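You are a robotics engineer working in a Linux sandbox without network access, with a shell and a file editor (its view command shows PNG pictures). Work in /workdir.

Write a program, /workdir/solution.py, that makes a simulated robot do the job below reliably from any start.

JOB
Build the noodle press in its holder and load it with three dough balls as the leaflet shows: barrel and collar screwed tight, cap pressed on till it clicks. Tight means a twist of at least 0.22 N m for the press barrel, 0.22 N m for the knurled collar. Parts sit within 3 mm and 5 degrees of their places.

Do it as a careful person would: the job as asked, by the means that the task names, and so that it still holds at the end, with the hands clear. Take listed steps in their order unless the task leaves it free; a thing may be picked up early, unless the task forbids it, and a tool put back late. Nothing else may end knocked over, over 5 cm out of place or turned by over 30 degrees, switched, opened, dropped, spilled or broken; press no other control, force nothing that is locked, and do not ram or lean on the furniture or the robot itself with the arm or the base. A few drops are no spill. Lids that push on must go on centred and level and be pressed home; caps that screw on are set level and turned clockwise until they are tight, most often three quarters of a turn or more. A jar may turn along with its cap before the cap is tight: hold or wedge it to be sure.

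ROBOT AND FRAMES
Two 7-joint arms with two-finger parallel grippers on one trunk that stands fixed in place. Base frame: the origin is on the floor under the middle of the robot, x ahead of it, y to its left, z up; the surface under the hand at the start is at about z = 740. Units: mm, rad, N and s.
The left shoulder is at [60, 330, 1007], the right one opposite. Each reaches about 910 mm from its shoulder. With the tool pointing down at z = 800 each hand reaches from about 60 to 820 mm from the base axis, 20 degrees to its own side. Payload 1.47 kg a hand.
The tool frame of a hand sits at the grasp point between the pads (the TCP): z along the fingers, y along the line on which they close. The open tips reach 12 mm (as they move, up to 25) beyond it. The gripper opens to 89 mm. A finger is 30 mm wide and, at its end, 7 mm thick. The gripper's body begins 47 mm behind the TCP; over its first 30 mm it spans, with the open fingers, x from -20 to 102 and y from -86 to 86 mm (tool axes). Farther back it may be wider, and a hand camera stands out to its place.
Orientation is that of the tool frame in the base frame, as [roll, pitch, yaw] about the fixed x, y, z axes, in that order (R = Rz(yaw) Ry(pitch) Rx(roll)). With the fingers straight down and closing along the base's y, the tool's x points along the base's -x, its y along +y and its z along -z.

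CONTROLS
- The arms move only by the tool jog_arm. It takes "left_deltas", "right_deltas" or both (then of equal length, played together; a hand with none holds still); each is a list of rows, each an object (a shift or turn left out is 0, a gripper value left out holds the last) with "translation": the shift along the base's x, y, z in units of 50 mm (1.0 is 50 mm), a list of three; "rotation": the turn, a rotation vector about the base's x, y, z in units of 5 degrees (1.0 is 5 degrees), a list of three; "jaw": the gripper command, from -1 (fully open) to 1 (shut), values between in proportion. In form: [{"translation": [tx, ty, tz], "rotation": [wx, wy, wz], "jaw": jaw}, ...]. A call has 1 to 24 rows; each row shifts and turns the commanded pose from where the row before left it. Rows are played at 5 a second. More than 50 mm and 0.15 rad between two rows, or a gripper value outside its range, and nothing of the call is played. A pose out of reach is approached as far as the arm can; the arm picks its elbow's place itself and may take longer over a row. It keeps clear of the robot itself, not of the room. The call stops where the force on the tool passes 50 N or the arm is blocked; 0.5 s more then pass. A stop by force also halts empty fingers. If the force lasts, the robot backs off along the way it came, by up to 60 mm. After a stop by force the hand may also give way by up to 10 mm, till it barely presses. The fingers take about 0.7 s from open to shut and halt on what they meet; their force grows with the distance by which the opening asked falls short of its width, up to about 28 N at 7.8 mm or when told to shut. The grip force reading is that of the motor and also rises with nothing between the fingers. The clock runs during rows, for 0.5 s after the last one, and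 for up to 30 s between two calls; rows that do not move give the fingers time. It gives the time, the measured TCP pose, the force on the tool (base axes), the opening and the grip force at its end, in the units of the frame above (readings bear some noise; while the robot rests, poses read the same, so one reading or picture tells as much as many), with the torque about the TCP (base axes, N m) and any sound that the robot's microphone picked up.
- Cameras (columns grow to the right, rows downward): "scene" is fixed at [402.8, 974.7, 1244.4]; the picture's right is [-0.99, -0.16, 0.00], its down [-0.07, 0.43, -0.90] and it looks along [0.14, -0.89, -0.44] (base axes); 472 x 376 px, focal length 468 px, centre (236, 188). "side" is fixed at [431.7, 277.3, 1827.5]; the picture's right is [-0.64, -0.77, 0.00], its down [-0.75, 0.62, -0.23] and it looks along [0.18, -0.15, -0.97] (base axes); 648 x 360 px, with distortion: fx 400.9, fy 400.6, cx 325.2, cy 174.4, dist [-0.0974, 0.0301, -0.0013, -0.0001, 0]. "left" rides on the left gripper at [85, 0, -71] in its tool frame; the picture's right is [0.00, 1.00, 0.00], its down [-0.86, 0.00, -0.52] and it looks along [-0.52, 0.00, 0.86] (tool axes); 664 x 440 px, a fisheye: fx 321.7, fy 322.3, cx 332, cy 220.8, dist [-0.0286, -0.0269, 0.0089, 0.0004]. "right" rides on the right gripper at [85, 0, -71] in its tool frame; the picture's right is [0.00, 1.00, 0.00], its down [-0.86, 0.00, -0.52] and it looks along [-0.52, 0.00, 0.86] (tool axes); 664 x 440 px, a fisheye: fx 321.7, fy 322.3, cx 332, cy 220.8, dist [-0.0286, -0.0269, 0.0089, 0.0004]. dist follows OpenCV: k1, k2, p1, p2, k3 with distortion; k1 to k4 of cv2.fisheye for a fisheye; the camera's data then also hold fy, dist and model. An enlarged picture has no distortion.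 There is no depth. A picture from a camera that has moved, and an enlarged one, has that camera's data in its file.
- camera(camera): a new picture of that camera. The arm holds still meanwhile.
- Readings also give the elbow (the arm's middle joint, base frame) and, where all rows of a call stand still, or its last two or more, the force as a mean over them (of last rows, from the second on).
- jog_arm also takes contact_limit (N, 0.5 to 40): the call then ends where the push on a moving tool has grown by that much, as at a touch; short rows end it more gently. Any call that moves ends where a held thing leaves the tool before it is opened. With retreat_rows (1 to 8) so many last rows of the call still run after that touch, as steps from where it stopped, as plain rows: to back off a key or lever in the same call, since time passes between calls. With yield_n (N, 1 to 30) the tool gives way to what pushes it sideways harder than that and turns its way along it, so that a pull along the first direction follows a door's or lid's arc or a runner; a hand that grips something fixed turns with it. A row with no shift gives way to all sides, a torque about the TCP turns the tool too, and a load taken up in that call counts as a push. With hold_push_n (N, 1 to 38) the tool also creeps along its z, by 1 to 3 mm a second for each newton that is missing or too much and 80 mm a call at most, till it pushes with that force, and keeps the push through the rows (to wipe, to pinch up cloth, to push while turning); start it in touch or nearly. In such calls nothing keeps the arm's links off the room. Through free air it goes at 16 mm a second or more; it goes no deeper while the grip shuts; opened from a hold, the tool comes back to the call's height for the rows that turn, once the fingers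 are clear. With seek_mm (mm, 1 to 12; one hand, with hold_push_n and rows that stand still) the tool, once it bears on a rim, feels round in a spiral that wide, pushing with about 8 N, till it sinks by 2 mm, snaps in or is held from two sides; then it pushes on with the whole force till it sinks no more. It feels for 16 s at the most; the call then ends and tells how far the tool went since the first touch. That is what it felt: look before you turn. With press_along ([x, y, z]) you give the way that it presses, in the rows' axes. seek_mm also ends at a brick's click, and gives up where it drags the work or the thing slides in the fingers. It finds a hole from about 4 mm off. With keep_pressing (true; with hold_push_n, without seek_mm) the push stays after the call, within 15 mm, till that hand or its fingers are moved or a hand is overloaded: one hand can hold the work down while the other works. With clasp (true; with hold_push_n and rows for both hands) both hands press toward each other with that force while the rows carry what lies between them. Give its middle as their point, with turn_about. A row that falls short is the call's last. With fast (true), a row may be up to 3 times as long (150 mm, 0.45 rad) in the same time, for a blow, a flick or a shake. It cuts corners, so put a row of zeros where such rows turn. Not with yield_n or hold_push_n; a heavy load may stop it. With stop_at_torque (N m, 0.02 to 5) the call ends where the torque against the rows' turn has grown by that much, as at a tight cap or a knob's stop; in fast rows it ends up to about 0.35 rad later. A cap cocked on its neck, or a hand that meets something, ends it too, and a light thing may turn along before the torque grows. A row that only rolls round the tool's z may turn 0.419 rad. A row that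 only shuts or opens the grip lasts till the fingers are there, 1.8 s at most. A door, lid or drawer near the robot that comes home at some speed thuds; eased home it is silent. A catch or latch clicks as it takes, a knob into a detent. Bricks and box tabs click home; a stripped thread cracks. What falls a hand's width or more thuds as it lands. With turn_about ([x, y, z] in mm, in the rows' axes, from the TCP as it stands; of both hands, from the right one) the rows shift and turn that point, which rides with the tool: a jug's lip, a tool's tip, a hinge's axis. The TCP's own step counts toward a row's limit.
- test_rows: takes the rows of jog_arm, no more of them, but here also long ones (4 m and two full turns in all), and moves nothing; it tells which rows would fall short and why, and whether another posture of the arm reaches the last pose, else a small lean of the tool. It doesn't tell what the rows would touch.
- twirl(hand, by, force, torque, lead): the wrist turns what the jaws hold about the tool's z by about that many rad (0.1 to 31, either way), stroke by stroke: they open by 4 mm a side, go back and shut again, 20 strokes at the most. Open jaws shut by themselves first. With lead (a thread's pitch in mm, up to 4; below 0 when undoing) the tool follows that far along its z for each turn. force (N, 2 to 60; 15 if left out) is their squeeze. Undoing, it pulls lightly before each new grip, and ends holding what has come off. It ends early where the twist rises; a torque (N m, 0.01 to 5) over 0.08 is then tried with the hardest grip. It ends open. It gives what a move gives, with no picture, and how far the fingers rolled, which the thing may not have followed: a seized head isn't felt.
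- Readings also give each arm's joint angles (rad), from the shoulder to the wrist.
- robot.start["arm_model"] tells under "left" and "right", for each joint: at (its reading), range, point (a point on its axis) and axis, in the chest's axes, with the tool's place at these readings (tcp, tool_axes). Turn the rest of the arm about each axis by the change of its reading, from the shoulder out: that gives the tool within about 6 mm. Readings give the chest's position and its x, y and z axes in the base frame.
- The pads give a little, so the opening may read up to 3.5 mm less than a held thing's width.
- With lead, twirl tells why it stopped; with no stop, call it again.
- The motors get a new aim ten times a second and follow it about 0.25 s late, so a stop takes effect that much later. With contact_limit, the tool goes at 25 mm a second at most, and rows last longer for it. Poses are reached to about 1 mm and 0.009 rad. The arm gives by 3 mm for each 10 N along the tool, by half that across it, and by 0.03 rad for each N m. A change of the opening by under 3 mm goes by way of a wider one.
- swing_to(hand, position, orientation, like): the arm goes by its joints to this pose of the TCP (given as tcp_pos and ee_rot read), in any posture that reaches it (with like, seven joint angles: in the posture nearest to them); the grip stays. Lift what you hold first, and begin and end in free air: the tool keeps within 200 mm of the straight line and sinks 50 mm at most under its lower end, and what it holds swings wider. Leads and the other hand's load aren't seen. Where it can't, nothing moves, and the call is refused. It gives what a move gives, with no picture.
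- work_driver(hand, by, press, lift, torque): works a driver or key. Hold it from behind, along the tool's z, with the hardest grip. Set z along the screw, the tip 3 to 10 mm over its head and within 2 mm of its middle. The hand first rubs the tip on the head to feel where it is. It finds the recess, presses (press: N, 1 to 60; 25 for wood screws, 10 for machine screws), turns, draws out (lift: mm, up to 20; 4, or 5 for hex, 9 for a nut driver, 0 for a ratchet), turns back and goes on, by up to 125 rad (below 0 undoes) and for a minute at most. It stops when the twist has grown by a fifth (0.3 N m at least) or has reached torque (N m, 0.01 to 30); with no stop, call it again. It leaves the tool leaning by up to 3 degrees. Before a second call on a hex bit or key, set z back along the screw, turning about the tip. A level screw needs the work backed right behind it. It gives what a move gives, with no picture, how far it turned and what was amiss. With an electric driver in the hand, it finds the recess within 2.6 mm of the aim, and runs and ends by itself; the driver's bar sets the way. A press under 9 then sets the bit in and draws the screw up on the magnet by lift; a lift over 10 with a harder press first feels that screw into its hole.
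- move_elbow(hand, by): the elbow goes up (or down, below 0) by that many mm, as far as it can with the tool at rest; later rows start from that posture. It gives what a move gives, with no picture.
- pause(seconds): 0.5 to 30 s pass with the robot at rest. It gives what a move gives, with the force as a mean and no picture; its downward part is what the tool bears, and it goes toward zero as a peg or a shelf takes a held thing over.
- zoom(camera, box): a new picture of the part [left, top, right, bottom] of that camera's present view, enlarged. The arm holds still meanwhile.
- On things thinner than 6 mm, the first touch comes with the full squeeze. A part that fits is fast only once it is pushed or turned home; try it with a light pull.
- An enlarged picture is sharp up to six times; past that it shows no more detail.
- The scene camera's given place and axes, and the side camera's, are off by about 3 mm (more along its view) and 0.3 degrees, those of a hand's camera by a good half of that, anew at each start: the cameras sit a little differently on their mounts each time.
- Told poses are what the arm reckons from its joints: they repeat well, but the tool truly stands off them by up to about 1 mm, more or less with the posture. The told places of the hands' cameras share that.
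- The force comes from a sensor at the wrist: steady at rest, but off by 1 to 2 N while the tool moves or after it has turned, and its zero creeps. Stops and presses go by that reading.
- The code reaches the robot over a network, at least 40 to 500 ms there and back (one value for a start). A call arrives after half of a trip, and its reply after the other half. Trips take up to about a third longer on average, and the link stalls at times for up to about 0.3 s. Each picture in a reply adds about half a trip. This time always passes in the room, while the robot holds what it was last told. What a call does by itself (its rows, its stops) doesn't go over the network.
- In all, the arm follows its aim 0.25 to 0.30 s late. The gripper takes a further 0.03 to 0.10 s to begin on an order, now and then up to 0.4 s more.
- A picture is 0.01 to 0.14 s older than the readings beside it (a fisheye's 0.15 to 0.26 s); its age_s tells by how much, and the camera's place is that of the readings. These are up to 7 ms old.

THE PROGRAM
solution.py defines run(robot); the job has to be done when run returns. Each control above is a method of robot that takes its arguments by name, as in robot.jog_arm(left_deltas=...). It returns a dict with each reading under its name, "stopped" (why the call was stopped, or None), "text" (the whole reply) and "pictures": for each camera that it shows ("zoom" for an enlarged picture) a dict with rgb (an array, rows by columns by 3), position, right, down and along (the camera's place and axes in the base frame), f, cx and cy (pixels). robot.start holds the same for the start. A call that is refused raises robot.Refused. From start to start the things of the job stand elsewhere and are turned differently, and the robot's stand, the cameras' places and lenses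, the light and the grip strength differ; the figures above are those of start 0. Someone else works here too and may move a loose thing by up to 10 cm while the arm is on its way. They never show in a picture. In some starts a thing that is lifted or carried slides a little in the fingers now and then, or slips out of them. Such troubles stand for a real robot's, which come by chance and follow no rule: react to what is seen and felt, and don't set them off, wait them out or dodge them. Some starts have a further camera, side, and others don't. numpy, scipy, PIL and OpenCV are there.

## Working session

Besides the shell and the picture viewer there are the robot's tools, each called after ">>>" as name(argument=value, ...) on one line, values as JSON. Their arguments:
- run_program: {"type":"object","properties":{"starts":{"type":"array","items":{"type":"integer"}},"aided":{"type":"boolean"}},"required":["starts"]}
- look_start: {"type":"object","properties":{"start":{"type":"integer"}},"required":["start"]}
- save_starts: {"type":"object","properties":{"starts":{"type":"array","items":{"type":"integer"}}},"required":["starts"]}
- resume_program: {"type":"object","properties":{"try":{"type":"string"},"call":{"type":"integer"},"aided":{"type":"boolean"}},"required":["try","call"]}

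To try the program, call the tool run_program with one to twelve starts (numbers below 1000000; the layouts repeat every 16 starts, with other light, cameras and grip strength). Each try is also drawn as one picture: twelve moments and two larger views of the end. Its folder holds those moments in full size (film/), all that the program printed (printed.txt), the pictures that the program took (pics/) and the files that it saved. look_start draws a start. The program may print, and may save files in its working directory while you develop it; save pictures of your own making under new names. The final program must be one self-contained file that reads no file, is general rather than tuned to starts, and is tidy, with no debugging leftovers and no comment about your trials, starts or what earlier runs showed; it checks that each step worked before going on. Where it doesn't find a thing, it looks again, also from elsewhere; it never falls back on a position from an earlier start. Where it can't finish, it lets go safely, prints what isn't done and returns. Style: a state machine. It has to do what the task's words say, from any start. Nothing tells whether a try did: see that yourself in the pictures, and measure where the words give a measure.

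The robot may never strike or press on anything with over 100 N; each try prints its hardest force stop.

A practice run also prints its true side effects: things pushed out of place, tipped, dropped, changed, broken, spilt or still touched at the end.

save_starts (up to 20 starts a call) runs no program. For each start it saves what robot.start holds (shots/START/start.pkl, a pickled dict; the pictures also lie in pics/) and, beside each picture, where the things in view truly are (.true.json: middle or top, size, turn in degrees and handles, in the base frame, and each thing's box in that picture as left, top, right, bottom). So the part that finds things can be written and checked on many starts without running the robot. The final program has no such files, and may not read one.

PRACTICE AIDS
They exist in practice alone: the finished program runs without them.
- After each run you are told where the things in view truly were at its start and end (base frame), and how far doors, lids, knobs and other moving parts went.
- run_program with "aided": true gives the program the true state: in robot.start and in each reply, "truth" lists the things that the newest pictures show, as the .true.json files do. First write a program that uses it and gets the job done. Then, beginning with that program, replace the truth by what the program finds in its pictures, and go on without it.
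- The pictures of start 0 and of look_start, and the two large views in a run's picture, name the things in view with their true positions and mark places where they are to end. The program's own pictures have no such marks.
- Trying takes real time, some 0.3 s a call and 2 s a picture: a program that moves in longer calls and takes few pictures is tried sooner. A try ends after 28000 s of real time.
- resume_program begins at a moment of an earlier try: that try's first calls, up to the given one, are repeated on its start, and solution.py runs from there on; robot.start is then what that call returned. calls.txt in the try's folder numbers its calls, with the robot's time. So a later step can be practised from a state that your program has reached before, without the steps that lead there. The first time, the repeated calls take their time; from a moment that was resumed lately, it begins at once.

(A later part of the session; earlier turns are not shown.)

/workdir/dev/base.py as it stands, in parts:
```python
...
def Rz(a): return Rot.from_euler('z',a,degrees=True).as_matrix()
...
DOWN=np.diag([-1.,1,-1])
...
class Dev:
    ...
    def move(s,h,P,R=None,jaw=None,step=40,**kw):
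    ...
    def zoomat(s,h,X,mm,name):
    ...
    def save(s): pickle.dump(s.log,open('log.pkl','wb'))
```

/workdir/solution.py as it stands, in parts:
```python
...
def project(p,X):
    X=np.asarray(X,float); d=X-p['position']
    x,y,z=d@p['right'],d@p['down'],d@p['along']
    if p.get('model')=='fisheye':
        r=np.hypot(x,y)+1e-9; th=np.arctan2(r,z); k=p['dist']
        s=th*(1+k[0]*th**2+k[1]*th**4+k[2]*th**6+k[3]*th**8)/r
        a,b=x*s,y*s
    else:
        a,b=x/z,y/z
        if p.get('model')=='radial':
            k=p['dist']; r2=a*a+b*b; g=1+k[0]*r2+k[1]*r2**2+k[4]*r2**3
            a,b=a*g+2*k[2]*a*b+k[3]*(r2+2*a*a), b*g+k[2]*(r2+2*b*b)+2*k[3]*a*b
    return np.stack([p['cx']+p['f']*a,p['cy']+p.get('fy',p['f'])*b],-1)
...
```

View /workdir/runs/012_start1/film.png

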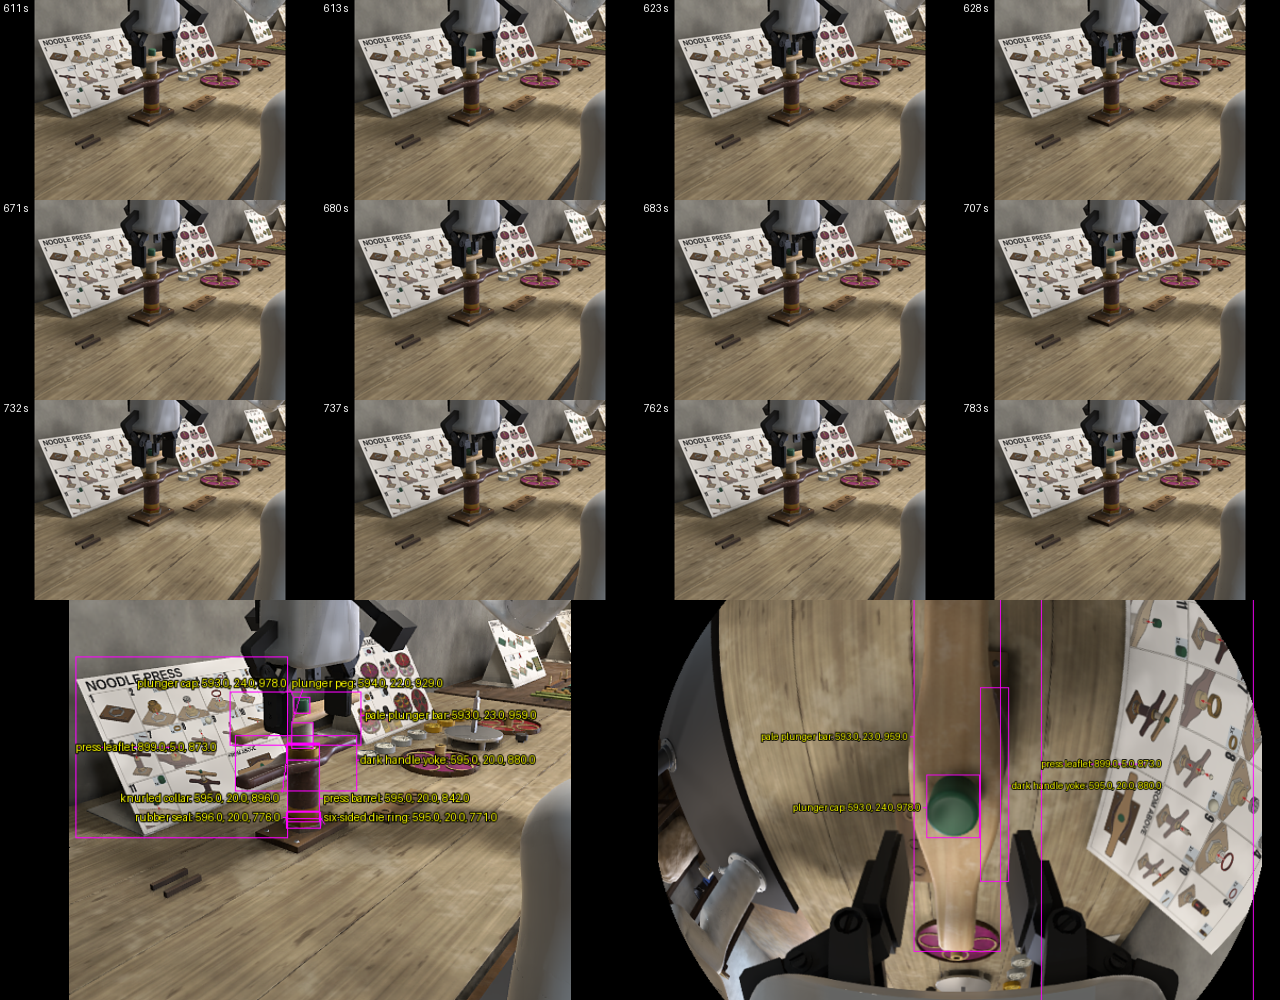

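```bash
cd /workdir
cat > dev/p1_geometry.py <<'EOF'
"""Builds the noodle press in its holder and loads it, as the leaflet shows.

Every part is known by its shape. The hand cameras find it on the table, in the fingers and on the
press by fitting that shape to their pictures. A state machine takes the parts through the steps.
Lengths are in mm and angles in degrees unless a name says otherwise.
"""
import itertools
import math
from dataclasses import dataclass
from functools import cached_property, lru_cache

import cv2
import numpy as np
from scipy.spatial.transform import Rotation

TABLE = 740.0
X, Y, Z = np.eye(3)


# ---------------------------------------------------------------------------------------- geometry

def norm(v):
    return np.linalg.norm(v, axis=-1)


def unit(v):
    return v / (norm(v)[..., None] + 1e-12)


def turn(vector):
    """The rotation matrix of a rotation vector."""
    return Rotation.from_rotvec(vector, degrees=True).as_matrix()


def turn_of(matrix):
    return Rotation.from_matrix(matrix).as_rotvec(degrees=True)


def angle_between(a, b):
    return math.degrees(math.atan2(norm(np.cross(a, b)), np.dot(a, b)))


def swing(a, b):
    """The rotation vector of the smallest turn that takes direction a to direction b."""
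    return unit(np.cross(a, b)) * angle_between(a, b)


def heading(v):
    return math.degrees(math.atan2(v[1], v[0]))


def wrap(angle, period=360.0):
    return (angle + period / 2) % period - period / 2


def spread(half, step):
    """Evenly spaced values from -half to half, zero among them."""
    return step * np.arange(-int(half / step), int(half / step) + 1)


def lattice(xs, ys, zs=(0.0,)):
    return np.stack(np.meshgrid(xs, ys, zs, indexing='ij'), -1).reshape(-1, 3).astype(float)


class Pose:
    """A position p and an orientation R."""

    def __init__(self, p=(0.0, 0.0, 0.0), R=np.eye(3)):
        self.p, self.R = np.array(p, float), np.array(R, float)

    def __mul__(self, other):
        return Pose(self.p + self.R @ other.p, self.R @ other.R)

    def inverse(self):
        return Pose(-self.R.T @ self.p, self.R.T)

    def outward(self, points):
        return np.asarray(points) @ self.R.T + self.p

    def inward(self, points):
        return (points - self.p) @ self.R

    def shifted(self, by):
        return Pose(self.p + by, self.R)

    def turned(self, vector, about):
        rotation = turn(vector)
        return Pose(about + rotation @ (self.p - about), rotation @ self.R)

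    @property
    def axis(self):
        return self.R[:, 2]

    @property
    def tilt(self):
        return angle_between(self.axis, Z)

    @property
    def yaw(self):
        return heading(self.R[:, 0])


# ------------------------------------------------------------------------------------------ shapes
# An outline is a radius, or the (x, half width) corners of one quarter of a symmetric figure.

def hexagon(across_flats):
    return (0, across_flats / math.sqrt(3)), (across_flats / 2, across_flats / math.sqrt(12))


def rectangle(length, width):
    return (0, width / 2), (length / 2, width / 2)


def shrunk(outline, by):
    if np.isscalar(outline):
        return outline - by
    return tuple((min(x, outline[-1][0] - by), w - by) for x, w in outline)


def corner_distance(a, b):
    return np.hypot(np.maximum(a, 0), np.maximum(b, 0)) + np.minimum(np.maximum(a, b), 0)


def outline_distance(outline, x, y):
    if np.isscalar(outline):
        return np.hypot(x, y) - outline
    xs, widths = zip(*outline)
    return corner_distance(np.abs(x) - xs[-1], np.abs(y) - np.interp(np.abs(x), xs, widths))


def trace(outline, centre, step, least=12):
    """Points along a level outline, and its tangents there."""
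    if np.isscalar(outline):
        angles = np.linspace(0, 2 * np.pi, max(least, int(2 * np.pi * outline / step)), endpoint=False)
        out = np.stack([np.cos(angles), np.sin(angles), 0 * angles], -1)
        return centre + outline * out, np.cross(Z, out)
    half = np.array([(-x, w, 0) for x, w in outline[:0:-1]] + [(x, w, 0) for x, w in outline], float)
    corners = np.concatenate([half, -half, half[:1]])
    sides = np.diff(corners, axis=0)
    ends = np.cumsum(norm(sides))
    along = np.arange(step / 2, ends[-1], step)
    side = np.searchsorted(ends, along)
    tangents = unit(sides)[side]
    return centre + corners[side + 1] - tangents * (ends[side] - along)[:, None], tangents


class Slab:
    """An upright prism of one colour, perhaps with a hole through it and with rounded edges."""

    def __init__(self, colour, low, high, outline, hole=None, rounding=0.0, at=(0.0, 0.0)):
        self.colour, self.low, self.high, self.outline = colour, low, high, outline
        self.hole, self.rounding, self.at = hole, rounding, np.array([*at, 0.0])
        self.core = shrunk(outline, rounding)

    def distance(self, points):
        x, y, z = np.moveaxis(points - self.at, -1, 0)
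        above = np.maximum(z - self.high, self.low - z) + self.rounding
        distance = corner_distance(outline_distance(self.core, x, y), above) - self.rounding
        return corner_distance(distance, -outline_distance(self.hole, x, y)) if self.hole else distance

    def skin(self, step):
        """Points all over the outside."""
        heights = np.linspace(self.low, self.high, math.ceil((self.high - self.low) / step) + 1)
        points = [trace(self.outline, self.at + z * Z, step)[0] for z in heights]
        if self.hole:
            points += [trace(shrunk(self.hole, -2), self.at + z * Z, step)[0] for z in heights[[0, -1]]]
        reach = np.abs(points[0] - self.at).max(0)
        faces = self.at + lattice(spread(reach[0], step), spread(reach[1], step), heights[[0, -1]])
        points.append(faces[self.distance(faces * (1, 1, 0) + heights.mean() * Z) < 0])
        points = np.concatenate(points)
        slope = np.stack([self.distance(points + 0.1 * a) - self.distance(points - 0.1 * a) for a in (X, Y, Z)], -1)
        return points - unit(slope) * self.distance(points)[:, None]

    def contours(self, step):
        """Lines as (points, tangents, radius): the eye sees an edge that far to either side of them."""
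        low, high = self.low + self.rounding, self.high - self.rounding
        lines = [(*trace(self.core, self.at + z * Z, step, 28), self.rounding) for z in (low, high)]
        if np.isscalar(self.outline) and high - low > 6:
            axis = self.at + np.arange(low + 1.5, high - 1, step)[:, None] * Z
            lines.append((axis, np.tile(Z, (len(axis), 1)), self.outline))
        return lines


class Shape:
    """A solid made of slabs. Marks are further level edges on it, each (outline, z) or (outline, z, x, y)."""

    def __init__(self, slabs, marks=(), period=0):
        self.slabs, self.marks = slabs, marks
        self.period = period                # the turn after which it looks the same; 0 if it is round
        self.height = max(slab.high for slab in slabs)
        self.middle = self.height / 2 * Z
        self.hull = np.concatenate([slab.skin(12.0) for slab in slabs])
        self.radius = norm(self.hull - self.middle).max()
        self.bounds = self.hull.min(0) - 6, self.hull.max(0) + 6

    def distance(self, points, beyond=0.0):
        """Signed distances, exact for the points that are nearer than `beyond`."""
        result = np.maximum(self.bounds[0] - points, points - self.bounds[1]).max(-1)
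        near = result <= beyond
        if near.any():
            result[near] = np.min([slab.distance(points[near]) for slab in self.slabs], axis=0)
        return result

    @cached_property
    def patches(self):
        """Points of the surface, and the colour of each."""
        skins = [slab.skin(np.clip(self.radius / 7, 3, 9)) for slab in self.slabs]
        return np.concatenate(skins), np.repeat([slab.colour for slab in self.slabs], [len(s) for s in skins])

    @cached_property
    def contours(self):
        step = np.clip(self.radius / 14, 1.5, 4)
        lines = [line for slab in self.slabs for line in slab.contours(step)]
        lines += [(points, tangents, -radius) for points, tangents, radius in lines if radius]
        for outline, z, *at in self.marks:
            lines.append((*trace(outline, np.array([*(at or (0, 0)), z], float), step), 0.0))
        return (np.concatenate([line[0] for line in lines]), np.concatenate([line[1] for line in lines]),
                np.concatenate([np.full(len(line[0]), float(line[2])) for line in lines]))


@dataclass
class Body:
    shape: Shape
    pose: Pose

    def distance(self, points, beyond=0.0):
        return self.shape.distance(self.pose.inward(points), beyond)

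    @property
    def middle(self):
        return self.pose.outward(self.shape.middle)


HOLDER = Shape([Slab('brown', 0, 14, rectangle(150, 100), rounding=1.5),
                Slab('grey', 14, 26, hexagon(67), hexagon(59))],
               [(hexagon(61), 26), (hexagon(57), 23.5)] + [(4, 15, x, y) for x in (-61, 61) for y in (-36, 36)], 180)
RING = Shape([Slab('brass', 0, 20, hexagon(56), 16), Slab('brass', 20, 28, 24, 16), Slab('brass', 28, 35, 24, 20.5)],
             [(21.5, 35), (20, 33.5), (20, 28), (16, 28)], 60)
DIE = Shape([Slab('grey', 0, 14, 19.5, rounding=1.2)], [(18.5, 14), (2.5, 14)])
SEAL = Shape([Slab('red', 0, 5, 28.5, 24.8)], [(24.8, 0), (24.8, 5)])
BARREL = Shape([Slab('brass', 0, 16, 28, 24), Slab('maroon', 16, 92, 28, 19), Slab('brass', 92, 127, 24, 19.5)],
               [(21, 127), (19, 125)])
YOKE = Shape([Slab('maroon', 0, 18, ((0, 36), (16, 36), (70, 17), (155, 17)), 25, 5)], [(25, 17)], 180)
COLLAR = Shape([Slab('brass', 0, 14, 29, 24.5)], [(25.5, 14), (24.5, 13), (24.5, 1)])
BALL = Shape([Slab('white', 0, 28, 14, rounding=13.99)])
PEG = Shape([Slab('white', 0, 75, 18), Slab('pale', 75, 105, 5.5)])
BAR = Shape([Slab('pale', 0, 16, ((0, 26), (16, 26), (70, 16), (155, 16)), 6.5, 5)], [(6.5, 15)], 180)
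CAP = Shape([Slab('green', 0, 21, 13, rounding=2.5)])


EOF
cat > dev/p2_vision.py <<'EOF'
# ------------------------------------------------------------------------------------------ vision

# Ranges of log(red / green), log(blue / green) and log(brightness), all relative to the table top.
COLOURS = {
    'table': ((-0.07, 0.07), (-0.10, 0.12), (-0.9, 0.7)),
    'brown': ((0.14, 0.40), (-0.25, 0.10), (-1.2, 0.3)),
    'brass': ((0.00, 0.50), (-1.60, -0.30), (-1.3, 0.9)),
    'grey': ((-0.25, -0.04), (0.17, 0.60), (-0.7, 1.2)),
    'white': ((-0.20, -0.02), (0.12, 0.50), (-0.3, 1.2)),
    'red': ((0.55, 2.00), (-0.10, 0.60), (-1.6, 0.5)),
    'maroon': ((0.10, 0.60), (0.13, 0.50), (-1.8, 0.0)),
    'pale': ((0.07, 0.28), (-0.15, 0.10), (-0.2, 1.0)),
    'green': ((-2.00, -0.35), (-0.30, 0.40), (-1.6, 0.6)),
}


def sample(image, uv, outside=cv2.BORDER_REPLICATE):
    """The values of an image at pixel positions."""
    flat = uv.reshape(-1, 2).astype(np.float32)
    padded = np.resize(flat, (math.ceil(len(flat) / 1024), 1024, 2))
    values = cv2.remap(image, padded, None, cv2.INTER_LINEAR, borderMode=outside)
    return values.reshape(-1, *image.shape[2:])[:len(flat)].reshape(*uv.shape[:-1], *image.shape[2:])


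def blur(image, sigma):
    return cv2.GaussianBlur(image, (0, 0), max(sigma, 0.5))


def colour_features(rgb):
    red, green, blue = np.moveaxis(np.log(rgb + np.float32(8)), -1, 0)
    return np.stack([red - green, blue - green, (red + green + blue) / 3], -1)


class View:
    """A picture with its camera. `wood` is the colour that the table has in this camera."""

    def __init__(self, picture, wood=None):
        self.rgb = picture['rgb']
        self.size = np.array(self.rgb.shape[1::-1])
        axes = Rotation.from_matrix(np.transpose([picture['right'], picture['down'], picture['along']]))
        self.pose = Pose(picture['position'], axes.as_matrix())
        self.focal = np.array([picture['f'], picture.get('fy', picture['f'])])
        self.centre = np.array([picture['cx'], picture['cy']]) - 0.5
        self.fisheye = picture['dist'] if picture.get('model') == 'fisheye' else None
        self.wood = self.table_colour() if wood is None else wood
        self.likeness = {}

    def project(self, points):
        local = self.pose.inward(points)
        if self.fisheye is None:
            scale = 1 / np.maximum(local[..., 2], 1e-3)
        else:
            off_axis = norm(local[..., :2]) + 1e-9
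            angle = np.arctan2(off_axis, local[..., 2])
            scale = angle * np.polyval([*self.fisheye[::-1], 1], np.minimum(angle, 1.3) ** 2) / off_axis
        return self.centre + self.focal * local[..., :2] * scale[..., None]

    def shows(self, points):
        uv = self.project(points)
        ahead = unit(self.pose.inward(points))[..., 2] > 0.5
        return ahead & ((uv > 2) & (uv < self.size - 3)).all(-1)

    def scale(self, point):
        """Pixels per mm near a point."""
        across = unit(np.cross(point - self.pose.p, self.pose.R.T[:2]))
        return norm(self.project(point + across) - self.project(point)).mean()

    def table_colour(self):
        ground = lattice(np.arange(300, 750, 10), self.pose.p[1] * 0.5 + spread(300, 10), [TABLE])
        return np.median(sample(self.features, self.project(ground[self.shows(ground)])), axis=0)

    @cached_property
    def features(self):
        return colour_features(blur(self.rgb.astype(np.float32), 0.8))

    def like(self, colour):
        """For each pixel, from 0 to 1, how much it looks like that colour."""
        if colour not in self.likeness:
            low, high = np.transpose(COLOURS[colour]) + self.wood
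            excess = np.maximum(0, np.maximum(low - self.features, self.features - high)) / (0.04, 0.06, 0.25)
            self.likeness[colour] = np.exp(-(excess ** 2).sum(-1)).astype(np.float32)
        return self.likeness[colour]

    def edge_field(self, sigma):
        """Contrast at each pixel as (cos, sin) of twice its direction, then its strength; all squared."""
        features = blur(self.features, sigma) * np.float32((2.0, 1.5, 1.0)) * np.float32(math.hypot(sigma, 1.2))
        du, dv = (cv2.Sobel(features, cv2.CV_32F, *order, scale=2.5 / 8) for order in ((1, 0), (0, 1)))
        return np.stack([du * du - dv * dv, 2 * du * dv, du * du + dv * dv], -1).sum(2)

    def unhidden(self, points, bodies):
        """Which of the points are in the picture with nothing in front of them."""
        steps = np.concatenate([np.arange(0.0, 24, 1.5), np.arange(24, 260, 4.0)])
        seen = self.shows(points)
        for body in bodies:
            rays = self.pose.p - points[seen]
            passing = norm(np.cross(body.middle - points[seen], unit(rays))) < body.shape.radius + 5
            which, rays = np.flatnonzero(seen)[passing], rays[passing]
            lengths = np.minimum(steps, norm(rays)[:, None] - 30)
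            way = points[which, None] + unit(rays)[:, None] * lengths[..., None]
            seen[which] = body.distance(way).min(1, initial=1.0) > -0.35
        return seen


def visible_edges(view, body, others):
    """The edges that a body would show in a view, as points and tangents in the body's own frame."""
    points, tangents, radii = body.shape.contours
    sight = body.pose.inward(view.pose.p) - points
    sight -= tangents * (sight * tangents).sum(-1)[:, None]
    lean = np.clip(radii / norm(sight), -0.9, 0.9)[:, None]
    side = np.cross(tangents, unit(sight)) * np.sqrt(1 - lean ** 2) + unit(sight) * lean
    points = points + radii[:, None] * side
    keep = (radii == 0) | (body.shape.distance(points) > -0.08)
    keep[keep] = view.unhidden(body.pose.outward(points[keep]), [body, *others])
    return points[keep], tangents[keep]


def edge_normals(view, pose, points, tangents):
    uv = view.project(pose.outward(points))
    along = unit(view.project(pose.outward(points + 0.1 * tangents)) - uv)
    return uv, along[:, ::-1] * (1, -1)


def doubled(normals):
    return np.stack([normals[:, 0] ** 2 - normals[:, 1] ** 2, 2 * normals[:, 0] * normals[:, 1]], -1)


def visible_patches(view, body, others, most=160):
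    points, colours = body.shape.patches
    chosen = np.random.default_rng(0).permutation(len(points))[:2 * most]
    points, colours = body.pose.outward(points[chosen]), colours[chosen]
    seen = view.unhidden(points, [body, *others])
    return points[seen], colours[seen]


def colour_match(view, points, colours):
    """The share of surface points that have their colour; `points` may hold many placings of them."""
    uv = view.project(points)
    found = [sample(view.like(c), uv[..., colours == c, :], cv2.BORDER_CONSTANT).sum(-1) for c in set(colours)]
    return sum(found) / max(len(colours), 1)


def match(view, shape, poses, shifts, others=()):
    """Tries each pose with each shift. Gives (score, pose) for the best shift of each, the best first."""
    scale = view.scale(poses[0].outward(shape.middle))
    field = view.edge_field(0.5 * scale)
    field = blur(field[..., :2] / (field[..., 2:] + 0.2 ** 2), 0.7 * scale)
    results = []
    for pose in poses:
        points, tangents = visible_edges(view, Body(shape, pose), others)
        patches, colours = visible_patches(view, Body(shape, pose), others)
        if len(points) < 12 or len(patches) < 6:
            continue
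        some = slice(None, None, math.ceil(len(points) / 160))
        normals = edge_normals(view, pose, points[some], tangents[some])[1]
        uv = view.project(pose.outward(points[some]) + shifts[:, None])
        scores = (sample(field, uv, cv2.BORDER_CONSTANT) * doubled(normals)).sum(-1).mean(-1)
        scores += 0.5 * colour_match(view, patches + shifts[:, None], colours)
        results.append((scores.max(), pose.shifted(shifts[scores.argmax()])))
    return sorted(results, key=lambda result: -result[0])


def edge_peaks(field, uv, normals, scale, reach):
    """Looks across each edge. Gives offsets in mm, and weights that are above zero where an edge lies."""
    step = max(0.5, 0.12 * scale)
    offsets = spread(reach * scale + 2 * step, step)
    across = uv[:, None] + offsets[:, None] * normals[:, None]
    along = (normals[:, ::-1] * (1, -1))[:, None] * max(1.0, 0.5 * scale)
    values = sum(sample(field, across + k * along) for k in (-1, 0, 1)) / 3
    strength = np.sqrt(np.maximum((values[..., :2] * doubled(normals)[:, None]).sum(-1), 0))
    before, here, after = strength[:, :-2], strength[:, 1:-1], strength[:, 2:]
    peak = (here > before) & (here >= after) & (here > 0.04) & (here ** 2 > 0.7 * values[:, 1:-1, 2])
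    between = np.where(peak, (after - before) / (2 * (2 * here - before - after) + 1e-9), 0)
    return (offsets[1:-1] + between * step) / scale, peak * here ** 2 / (here ** 2 + 0.12 ** 2)


@dataclass
class Sighting:
    pose: Pose
    edges: float            # the share of the shape's edges that were seen where they belong
    colour: float           # the share of its surface that had the right colour

    @property
    def score(self):
        return self.edges + 0.3 * self.colour


def refine(view, shape, pose, slack, others=(), frame=np.eye(3), reach=3.0):
    """Draws a pose onto the edges in a view.

    `slack` is how far it may shift along and turn about the axes of `frame` without good evidence.
    """
    scale = view.scale(pose.outward(shape.middle))
    field = view.edge_field(0.15 * scale)
    fine = max(0.3, 0.7 / scale)
    stiffness = np.diag(1 / np.array(slack, float) ** 2)
    moved = np.zeros(6)
    for widest in (reach * 0.6, reach * 0.3, fine, None):
        points, tangents = visible_edges(view, Body(shape, pose), others)
        if len(points) < 12:
            return Sighting(pose, 0.0, 0.0)
        uv, normals = edge_normals(view, pose, points, tangents)
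        offsets, weights = edge_peaks(field, uv, normals, scale, reach)
        if widest is None:
            break
        points, middle = pose.outward(points), pose.outward(shape.middle)
        motions = [*frame.T, *(np.radians(np.cross(axis, points - middle)) for axis in frame.T)]
        slopes = np.stack([((view.project(points + 0.1 * m) - uv) * normals).sum(-1) for m in motions], -1)
        slopes /= 0.1 * scale
        change = np.zeros(6)
        for width in np.geomspace(max(widest, fine), max(widest / 2, fine), 6):
            pull = weights * np.exp(-0.5 * ((offsets - (slopes @ change)[:, None]) / width) ** 2)
            pull /= (pull.sum(1, keepdims=True) + 0.1) * 8 * width ** 2
            change = np.linalg.solve((slopes.T * pull.sum(1)) @ slopes + stiffness,
                                     slopes.T @ (pull * offsets).sum(1) - stiffness @ moved)
        moved += change
        pose = pose.turned(frame @ change[3:], middle).shifted(frame @ change[:3])
    edges = (np.minimum(2 * weights, 1) * np.exp(-0.5 * (offsets / (1.3 * fine)) ** 2)).max(1).mean()
    return Sighting(pose, edges, colour_match(view, *visible_patches(view, Body(shape, pose), others)))


EOF
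cat > dev/lib.py <<'EOF'
import glob,pickle,json,os,time
for f in sorted(glob.glob('/workdir/dev/p[0-9]_*.py')): exec(compile(open(f).read(),f,'exec'))
np.set_printoptions(precision=2,suppress=True,linewidth=200)
def overlay(view,bodies,others=(),crop=None,size=None,text=None):
    im=np.ascontiguousarray(view.rgb).copy(); k=1; o=np.zeros(2)
    uvs=[view.project(b.pose.outward(visible_edges(view,b,others)[0])) for b in bodies]
    if crop and sum(map(len,uvs)):
        a=np.concatenate(uvs); c=(a.min(0)+a.max(0))/2; h=(a.max(0)-a.min(0)).max()/2*crop+4
        k=size/(2*h); o=c-h
        im=cv2.warpAffine(im,np.array([[k,0,-k*o[0]],[0,k,-k*o[1]]]),(size,size),flags=cv2.INTER_CUBIC)
    elif size:
        k=size/im.shape[1]; im=cv2.warpAffine(im,np.array([[k,0,0],[0,k,0.]]),(size,size),flags=cv2.INTER_AREA)
    for uv in uvs:
        for u in uv: cv2.circle(im,tuple(np.round((u-o)*k*16).astype(int).tolist()),16,(0,255,255),-1,cv2.LINE_AA,4)
    if text:
        for i,t in enumerate(text.split('\n')):
            cv2.putText(im,t,(3,13+14*i),0,0.42,(0,0,0),3); cv2.putText(im,t,(3,13+14*i),0,0.42,(255,255,0),1)
    return im
def sheet(ims,cols,name='/workdir/pics/m1.png'):
    ims=list(ims)
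    while len(ims)%cols: ims.append(ims[0]*0)
    cv2.imwrite(name,np.vstack([np.hstack(ims[i:i+cols]) for i in range(0,len(ims),cols)])[...,::-1])
EOF
cat > dev/t1.py <<'EOF'
from lib import *
L=dict(pickle.load(open('/workdir/runs/004_start1/log.pkl','rb')))
st=pickle.load(open('/workdir/shots/1/start.pkl','rb'))
wood={h:View(st['pictures'][h]).wood for h in ('left','right')}
ims=[]
for n,sh,p,yaw in [('ring_o',RING,(535,164),-76),('ring_t',RING,(535,164),-76),('die_o',DIE,(395,282),0),('seal_o',SEAL,(551,291),0),('holder_o',HOLDER,(595,20),90),('holder_t',HOLDER,(595,20),90),('barrel_t',BARREL,(409,52),0),('barrel_o',BARREL,(409,52),0),('collar_o',COLLAR,(415,-150),0),('peg_o',PEG,(460,-71),0),('cap_o',CAP,(590,-316),0),('ball_o',BALL,(600,-236),0)]:
    v=View(L[n],wood['left' if p[1]>0 else 'right'])
    t=time.time()
    m=match(v,sh,[Pose((*p,740),turn(yaw*Z))],lattice(spread(12,1.5),spread(12,1.5)))
    t1=time.time()
    s=refine(v,sh,m[0][1],(9,9,3,.3,.3,9 if sh.period else .01))
    print(n,round(m[0][0],2),s.pose.p-(*p,740),round(s.pose.yaw,1),round(s.pose.tilt,1),round(s.edges,2),round(s.colour,2),round(t1-t,2),round(time.time()-t1,2))
    ims.append(overlay(v,[Body(sh,s.pose)],crop=1.05,size=480,text=n))
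sheet(ims,4)
EOF
cd dev && python3 t1.py
```

```text
ring_o 0.92 [ 1.01  2.44 -0.76] -75.7 0.1 0.75 0.87 0.14 0.09
ring_t 1.02 [ 0.33  1.28 -1.28] -75.1 0.1 0.65 0.92 0.09 0.08
die_o 0.73 [ 1.33  0.78 -0.65] -0.0 0.1 0.93 0.65 0.1 0.07
seal_o 1.13 [ 1.55  1.17 -1.65] 0.0 0.0 0.88 0.75 0.09 0.07
holder_o 0.8 [ 2.16  1.74 -2.19] 90.0 0.3 0.64 0.59 0.11 0.07
holder_t 0.81 [ 1.47  1.6  -1.91] 90.0 0.3 0.76 0.48 0.11 0.08
barrel_t 0.71 [ 1.23  2.09 -6.76] -0.0 0.2 0.78 0.48 0.11 0.07
barrel_o 0.88 [ 3.32  3.42 -2.64] 0.0 0.3 0.73 0.59 0.11 0.07
collar_o 1.01 [ 0.69 -1.58 -0.79] -0.0 0.2 0.82 0.88 0.09 0.07
peg_o 0.78 [ 0.84 -1.75 -1.73] 0.0 0.1 0.74 0.78 0.11 0.06
cap_o 1.18 [-2.18 -1.97  0.92] 0.0 0.0 0.91 0.87 0.09 0.05
ball_o 0.96 [ 2.9  -2.38 -1.78] 0.0 0.0 0.94 0.89 0.1 0.06
```

View /workdir/pics/m1.png

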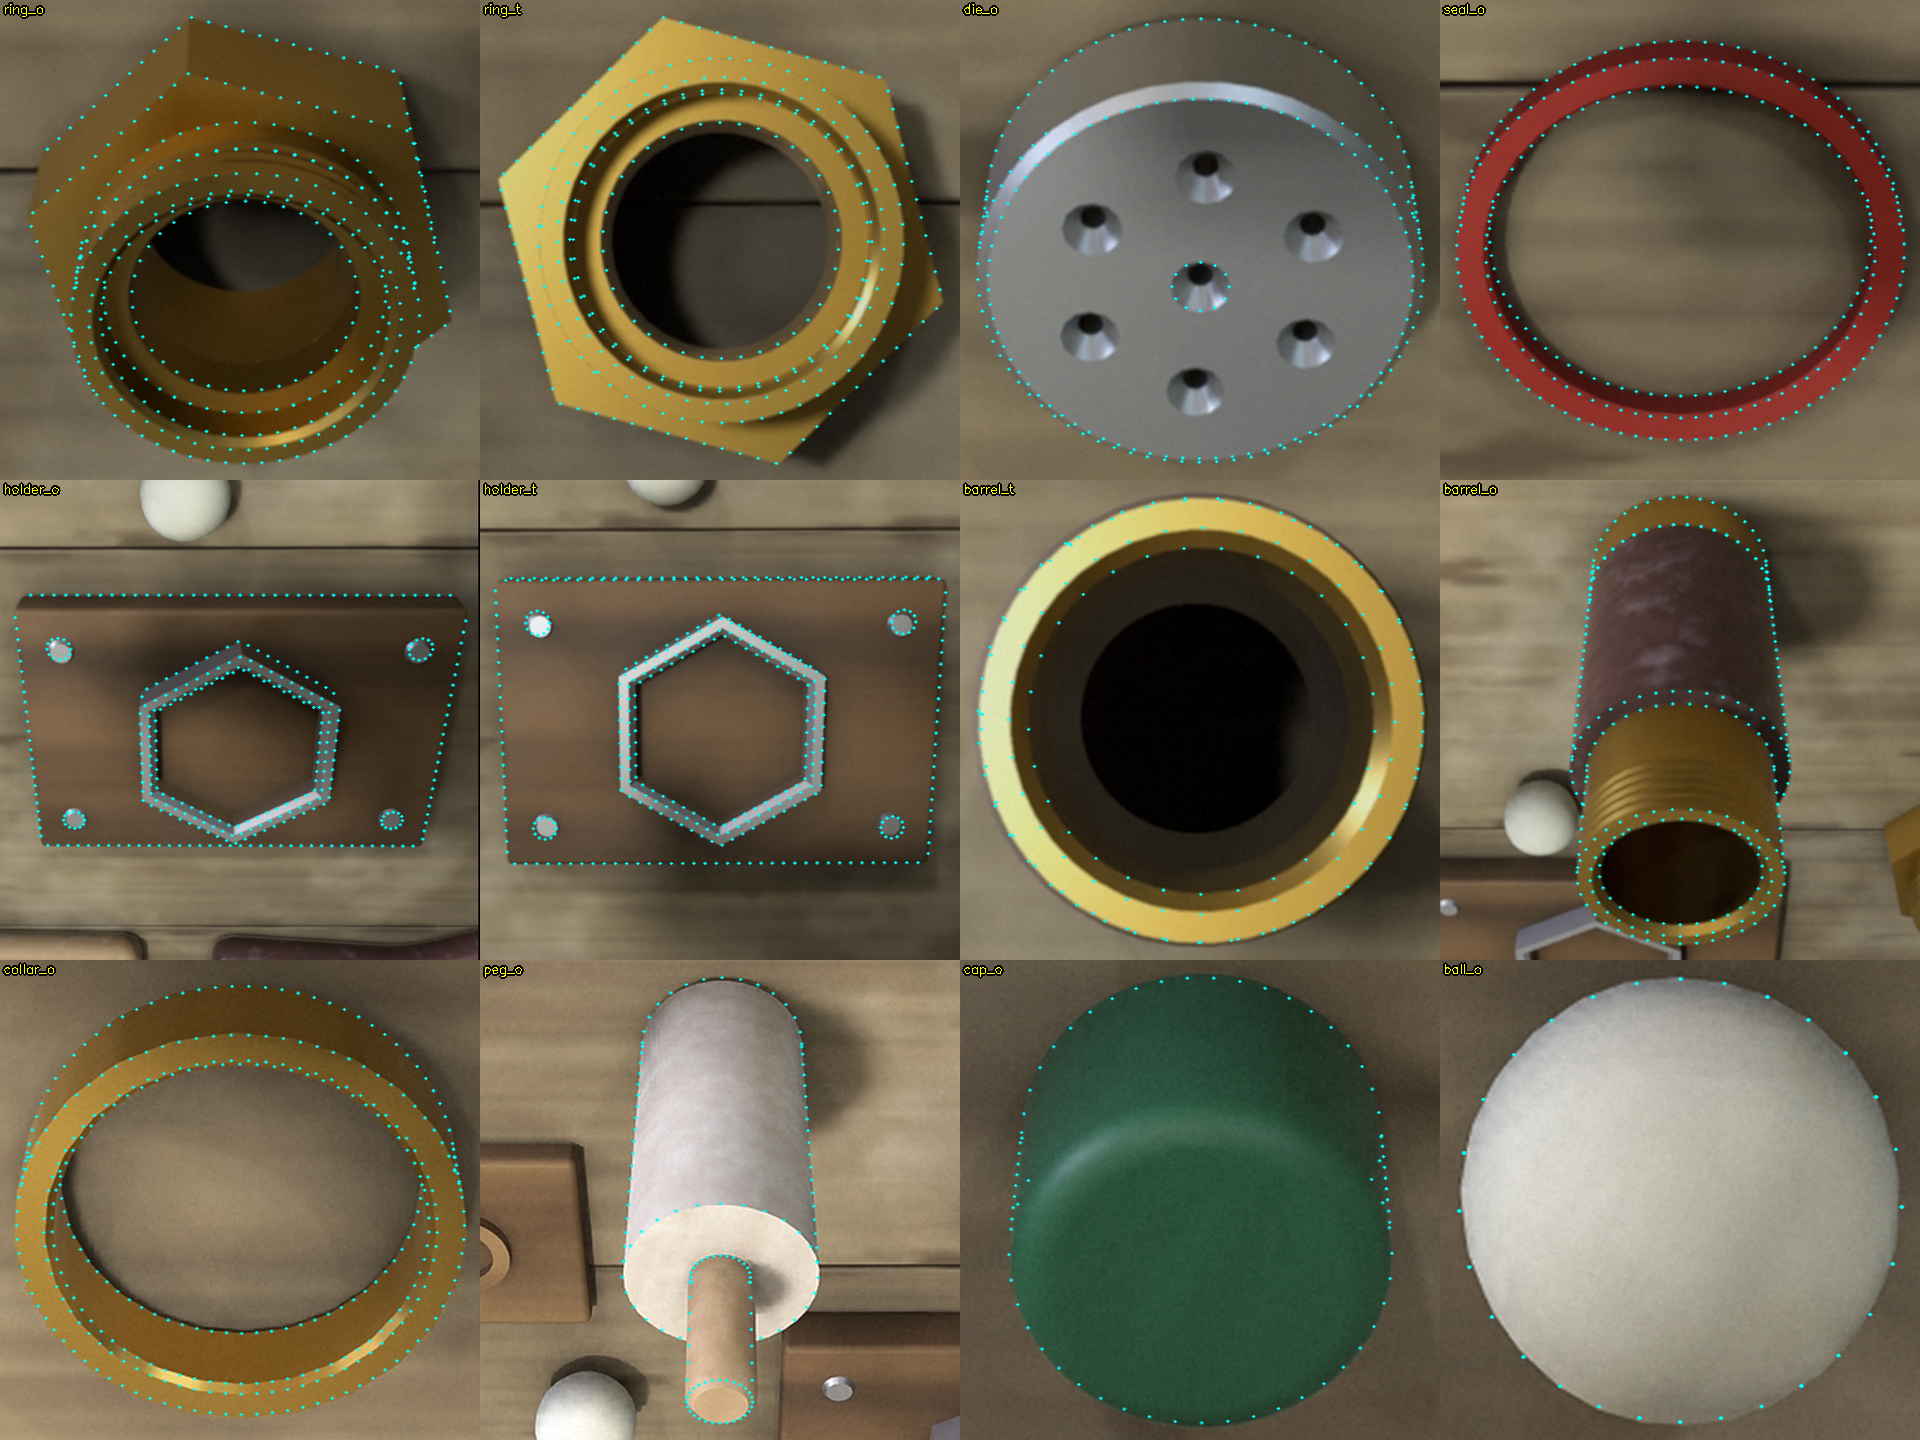

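```bash
cd /workdir && cat dev/base.py > solution.py; cat >> solution.py <<'EOF'
def run(robot):
    d=Dev(robot)
    def around(h,name,xy,top,mm,views):
        sg=1 if h=='left' else -1
        az=math.degrees(math.atan2(xy[1]-330*sg,xy[0]-60))
        P0,R0=d.pose(h); d.move(h,[P0[0],P0[1],max(P0[2],930)])
        cur=20; d.move(h,[*xy,940],Rz(az+sg*cur)@DOWN)
        for k,(tw,hz,back) in enumerate(views+[(20,None,0)]):
            R=Rz(az+sg*tw)@DOWN; P=np.array([*xy,max(740+top+hz,885) if hz else 940])+R[:,0]*back
            if abs(tw-cur)>150: d.move(h,(P+d.pose(h)[0])/2,Rz(az+sg*(tw+cur)/2)@DOWN)
            d.move(h,P,R); cur=tw
            if hz: d.zoomat(h,[*xy,740+top/2],mm,f'{h}_{name}_{k}')
    V=[(20,100,0),(20,60,110),(110,100,0),(110,120,-50),(200,100,0),(200,60,80),(290,100,0)]
    VH=[(20,130,0),(20,250,0),(110,250,0),(110,130,0),(200,130,0),(200,250,0),(290,250,0),(290,130,0)]
    d.move('right',[300,-400,1050])
    around('left','holder',(595,20),26,190,VH)
    around('left','ring',(535,164),35,75,V)
    around('left','die',(395,282),14,50,V)
    around('left','seal',(551,291),5,65,V)
    around('left','barrel',(409,52),127,130,V)
    VB=[(20,170,0),(20,120,110),(20,170,-10),(60,170,0),(110,170,0),(150,170,0)]
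    around('left','yoke',(731,168),18,260,VB)
    around('left','yokec',(731,168),18,120,VB)
    d.move('left',[300,400,1050],DOWN)
    around('right','holder',(595,20),26,190,VH)
    around('right','collar',(415,-150),14,70,V)
    around('right','peg',(460,-71),105,110,V)
    around('right','cap',(590,-316),21,40,V)
    around('right','ball',(600,-236),28,40,V)
    around('right','bar',(715,-173),16,260,VB)
    around('right','barc',(715,-173),16,110,VB)
    d.save()
EOF
```

```text
(no output)
```

>>> run_program(starts=[1], aided=true)

```text
start 1: the program ran to its end; ended at 380 s after 246 calls; force stops 0; side effects: none; picture: runs/013_start1/film.png
truly, at the start (base frame, mm): six-sided die ring middle [535.0, 164.0, 757.0], turned -76.0 degrees; seven-hole die middle [395.0, 282.0, 747.0], turned -122.0 degrees; rubber seal middle [551.0, 291.0, 742.0], turned 99.0 degrees; dark handle yoke middle [731.0, 168.0, 749.0], turned -95.0 degrees; stiff dough ball middle [508.0, 2.0, 754.0], turned 19.0 degrees; stiff dough ball middle [574.0, -108.0, 754.0], turned -49.0 degrees; stiff dough ball middle [600.0, -236.0, 754.0], turned 168.0 degrees; plunger peg middle [460.0, -71.0, 792.0], turned -15.0 degrees; pale plunger bar middle [715.0, -173.0, 748.0], turned -91.0 degrees; press barrel middle [409.0, 52.0, 803.0], turned -15.0 degrees; knurled collar middle [415.0, -150.0, 747.0], turned 91.0 degrees; plunger cap middle [590.0, -316.0, 750.0], turned 12.0 degrees
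truly, at the end (base frame, mm): six-sided die ring middle [535.0, 164.0, 757.0], turned -76.0 degrees; seven-hole die middle [395.0, 282.0, 747.0], turned -122.0 degrees; rubber seal middle [551.0, 291.0, 742.0], turned 99.0 degrees; dark handle yoke middle [731.0, 168.0, 749.0], turned -95.0 degrees; stiff dough ball middle [508.0, 2.0, 754.0], turned 19.0 degrees; stiff dough ball middle [574.0, -108.0, 754.0], turned -49.0 degrees; stiff dough ball middle [600.0, -236.0, 754.0], turned 168.0 degrees; plunger peg middle [460.0, -71.0, 792.0], turned -15.0 degrees; pale plunger bar middle [715.0, -173.0, 748.0], turned -91.0 degrees; press barrel middle [409.0, 52.0, 803.0], turned -15.0 degrees; knurled collar middle [415.0, -150.0, 747.0], turned 91.0 degrees; plunger cap middle [590.0, -316.0, 750.0], turned 12.0 degrees; press leaflet middle [899.0, 5.0, 873.0], turned -90.0 degrees; white noodle nest middle [745.0, -416.0, 749.0], turned -150.0 degrees; white noodle nest middle [745.0, -504.0, 749.0], turned 170.0 degrees; purple lined steaming tray middle [580.0, -495.0, 765.0], turned -96.0 degrees
```

```bash
cd /workdir/dev && cat > t2.py <<'EOF'
from lib import *
from scipy.optimize import least_squares
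L=pickle.load(open('/workdir/runs/013_start1/log.pkl','rb'))
st=pickle.load(open('/workdir/shots/1/start.pkl','rb'))
wood={h:View(st['pictures'][h]).wood for h in ('left','right')}
T=dict(ring=(RING,(535,164),-76),die=(DIE,(395,282),0),seal=(SEAL,(551,291),0),holder=(HOLDER,(595,20),90),barrel=(BARREL,(409,52),0),collar=(COLLAR,(415,-150),0),peg=(PEG,(460,-71),0),cap=(CAP,(590,-316),0),ball=(BALL,(600,-236),0),yoke=(YOKE,(731,168),-95),bar=(BAR,(715,-173),-91))
T['yokec']=T['yoke'];T['barc']=T['bar']
if __name__=='__main__':
  cal={}
  for h in ('left','right'):
    obs=[]
    for n,p in L:
        hh,name,k=n.split('_')
        if hh!=h or name[:3] in('yok','bar') and name!='barrel': continue
        sh,xy,yaw=T[name]; v=View(p,wood[h])
        m=match(v,sh,[Pose((*xy,740),turn(yaw*Z))],lattice(spread(6,1),spread(6,1)))
        s=refine(v,sh,m[0][1],(9,9,3,.1,.1,9 if sh.period else .01))
        obs.append((name,v.pose,v.pose.inward(s.pose.outward(sh.middle)),s))
    names=sorted({o[0] for o in obs})
    def res(x):
        C=Pose(x[:3],turn(x[3:6])); r=[]
        for name,cp,loc,s in obs:
            i=6+4*names.index(name)
            r+=list((cp*C).outward(loc*(1+x[i+3]))-np.array([*T[name][1],740])-T[name][0].middle-x[i:i+3])
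        return np.r_[r,x[3:6]*2,x[8::4]*2]
    o=least_squares(res,np.zeros(6+4*len(names))); x=o.x
    print(h,x[:6],'rms',o.fun[:3*len(obs)].reshape(-1,3).std(0))
    for i,n in enumerate(names): print('  ',n,x[6+4*i:9+4*i],'scale %.4f'%(1+x[9+4*i]),np.array([b[3].edges for b in obs if b[0]==n]))
    cal[h]=x[:6]
  pickle.dump(cal,open('cal1.pkl','wb'))
EOF
python3 t2.py
```

```text
left [-0.4  -0.92 -1.71  0.12 -0.04 -0.09] rms [0.26 0.32 0.71]
   barrel [-0.49  0.76  0.26] scale 0.9876 [0.72 0.75 0.73 0.67 0.76 0.77 0.67]
   die [-1.12  0.03 -0.06] scale 1.0010 [0.92 0.92 0.89 0.97 0.95 0.94 0.93]
   holder [-0.52  0.72 -0.07] scale 0.9971 [0.66 0.68 0.7  0.66 0.59 0.56 0.64 0.57]
   ring [-1.02  1.36 -0.03] scale 1.0022 [0.76 0.79 0.79 0.75 0.77 0.79 0.75]
   seal [-0.69  0.91 -0.1 ] scale 1.0027 [0.86 0.9  0.85 0.86 0.9  0.91 0.9 ]
right [ 0.62  0.19  0.21  0.01 -0.04  0.15] rms [0.45 0.39 0.51]
   ball [ 0.63 -1.06  0.15] scale 0.9873 [0.92 0.96 0.97 0.94 0.93 0.91 0.96]
   cap [-0.4  -0.86 -0.3 ] scale 1.0056 [0.93 0.9  0.9  0.96 0.89 0.89 0.93]
   collar [ 0.4  -0.82 -0.07] scale 0.9977 [0.79 0.82 0.78 0.78 0.79 0.81 0.82]
   holder [ 0.19 -1.03  0.1 ] scale 1.0005 [0.74 0.77 0.71 0.71 0.69 0.65 0.74 0.71]
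   peg [ 0.3  -0.64  0.11] scale 0.9953 [0.72 0.72 0.75 0.74 0.71 0.71 0.69]
```

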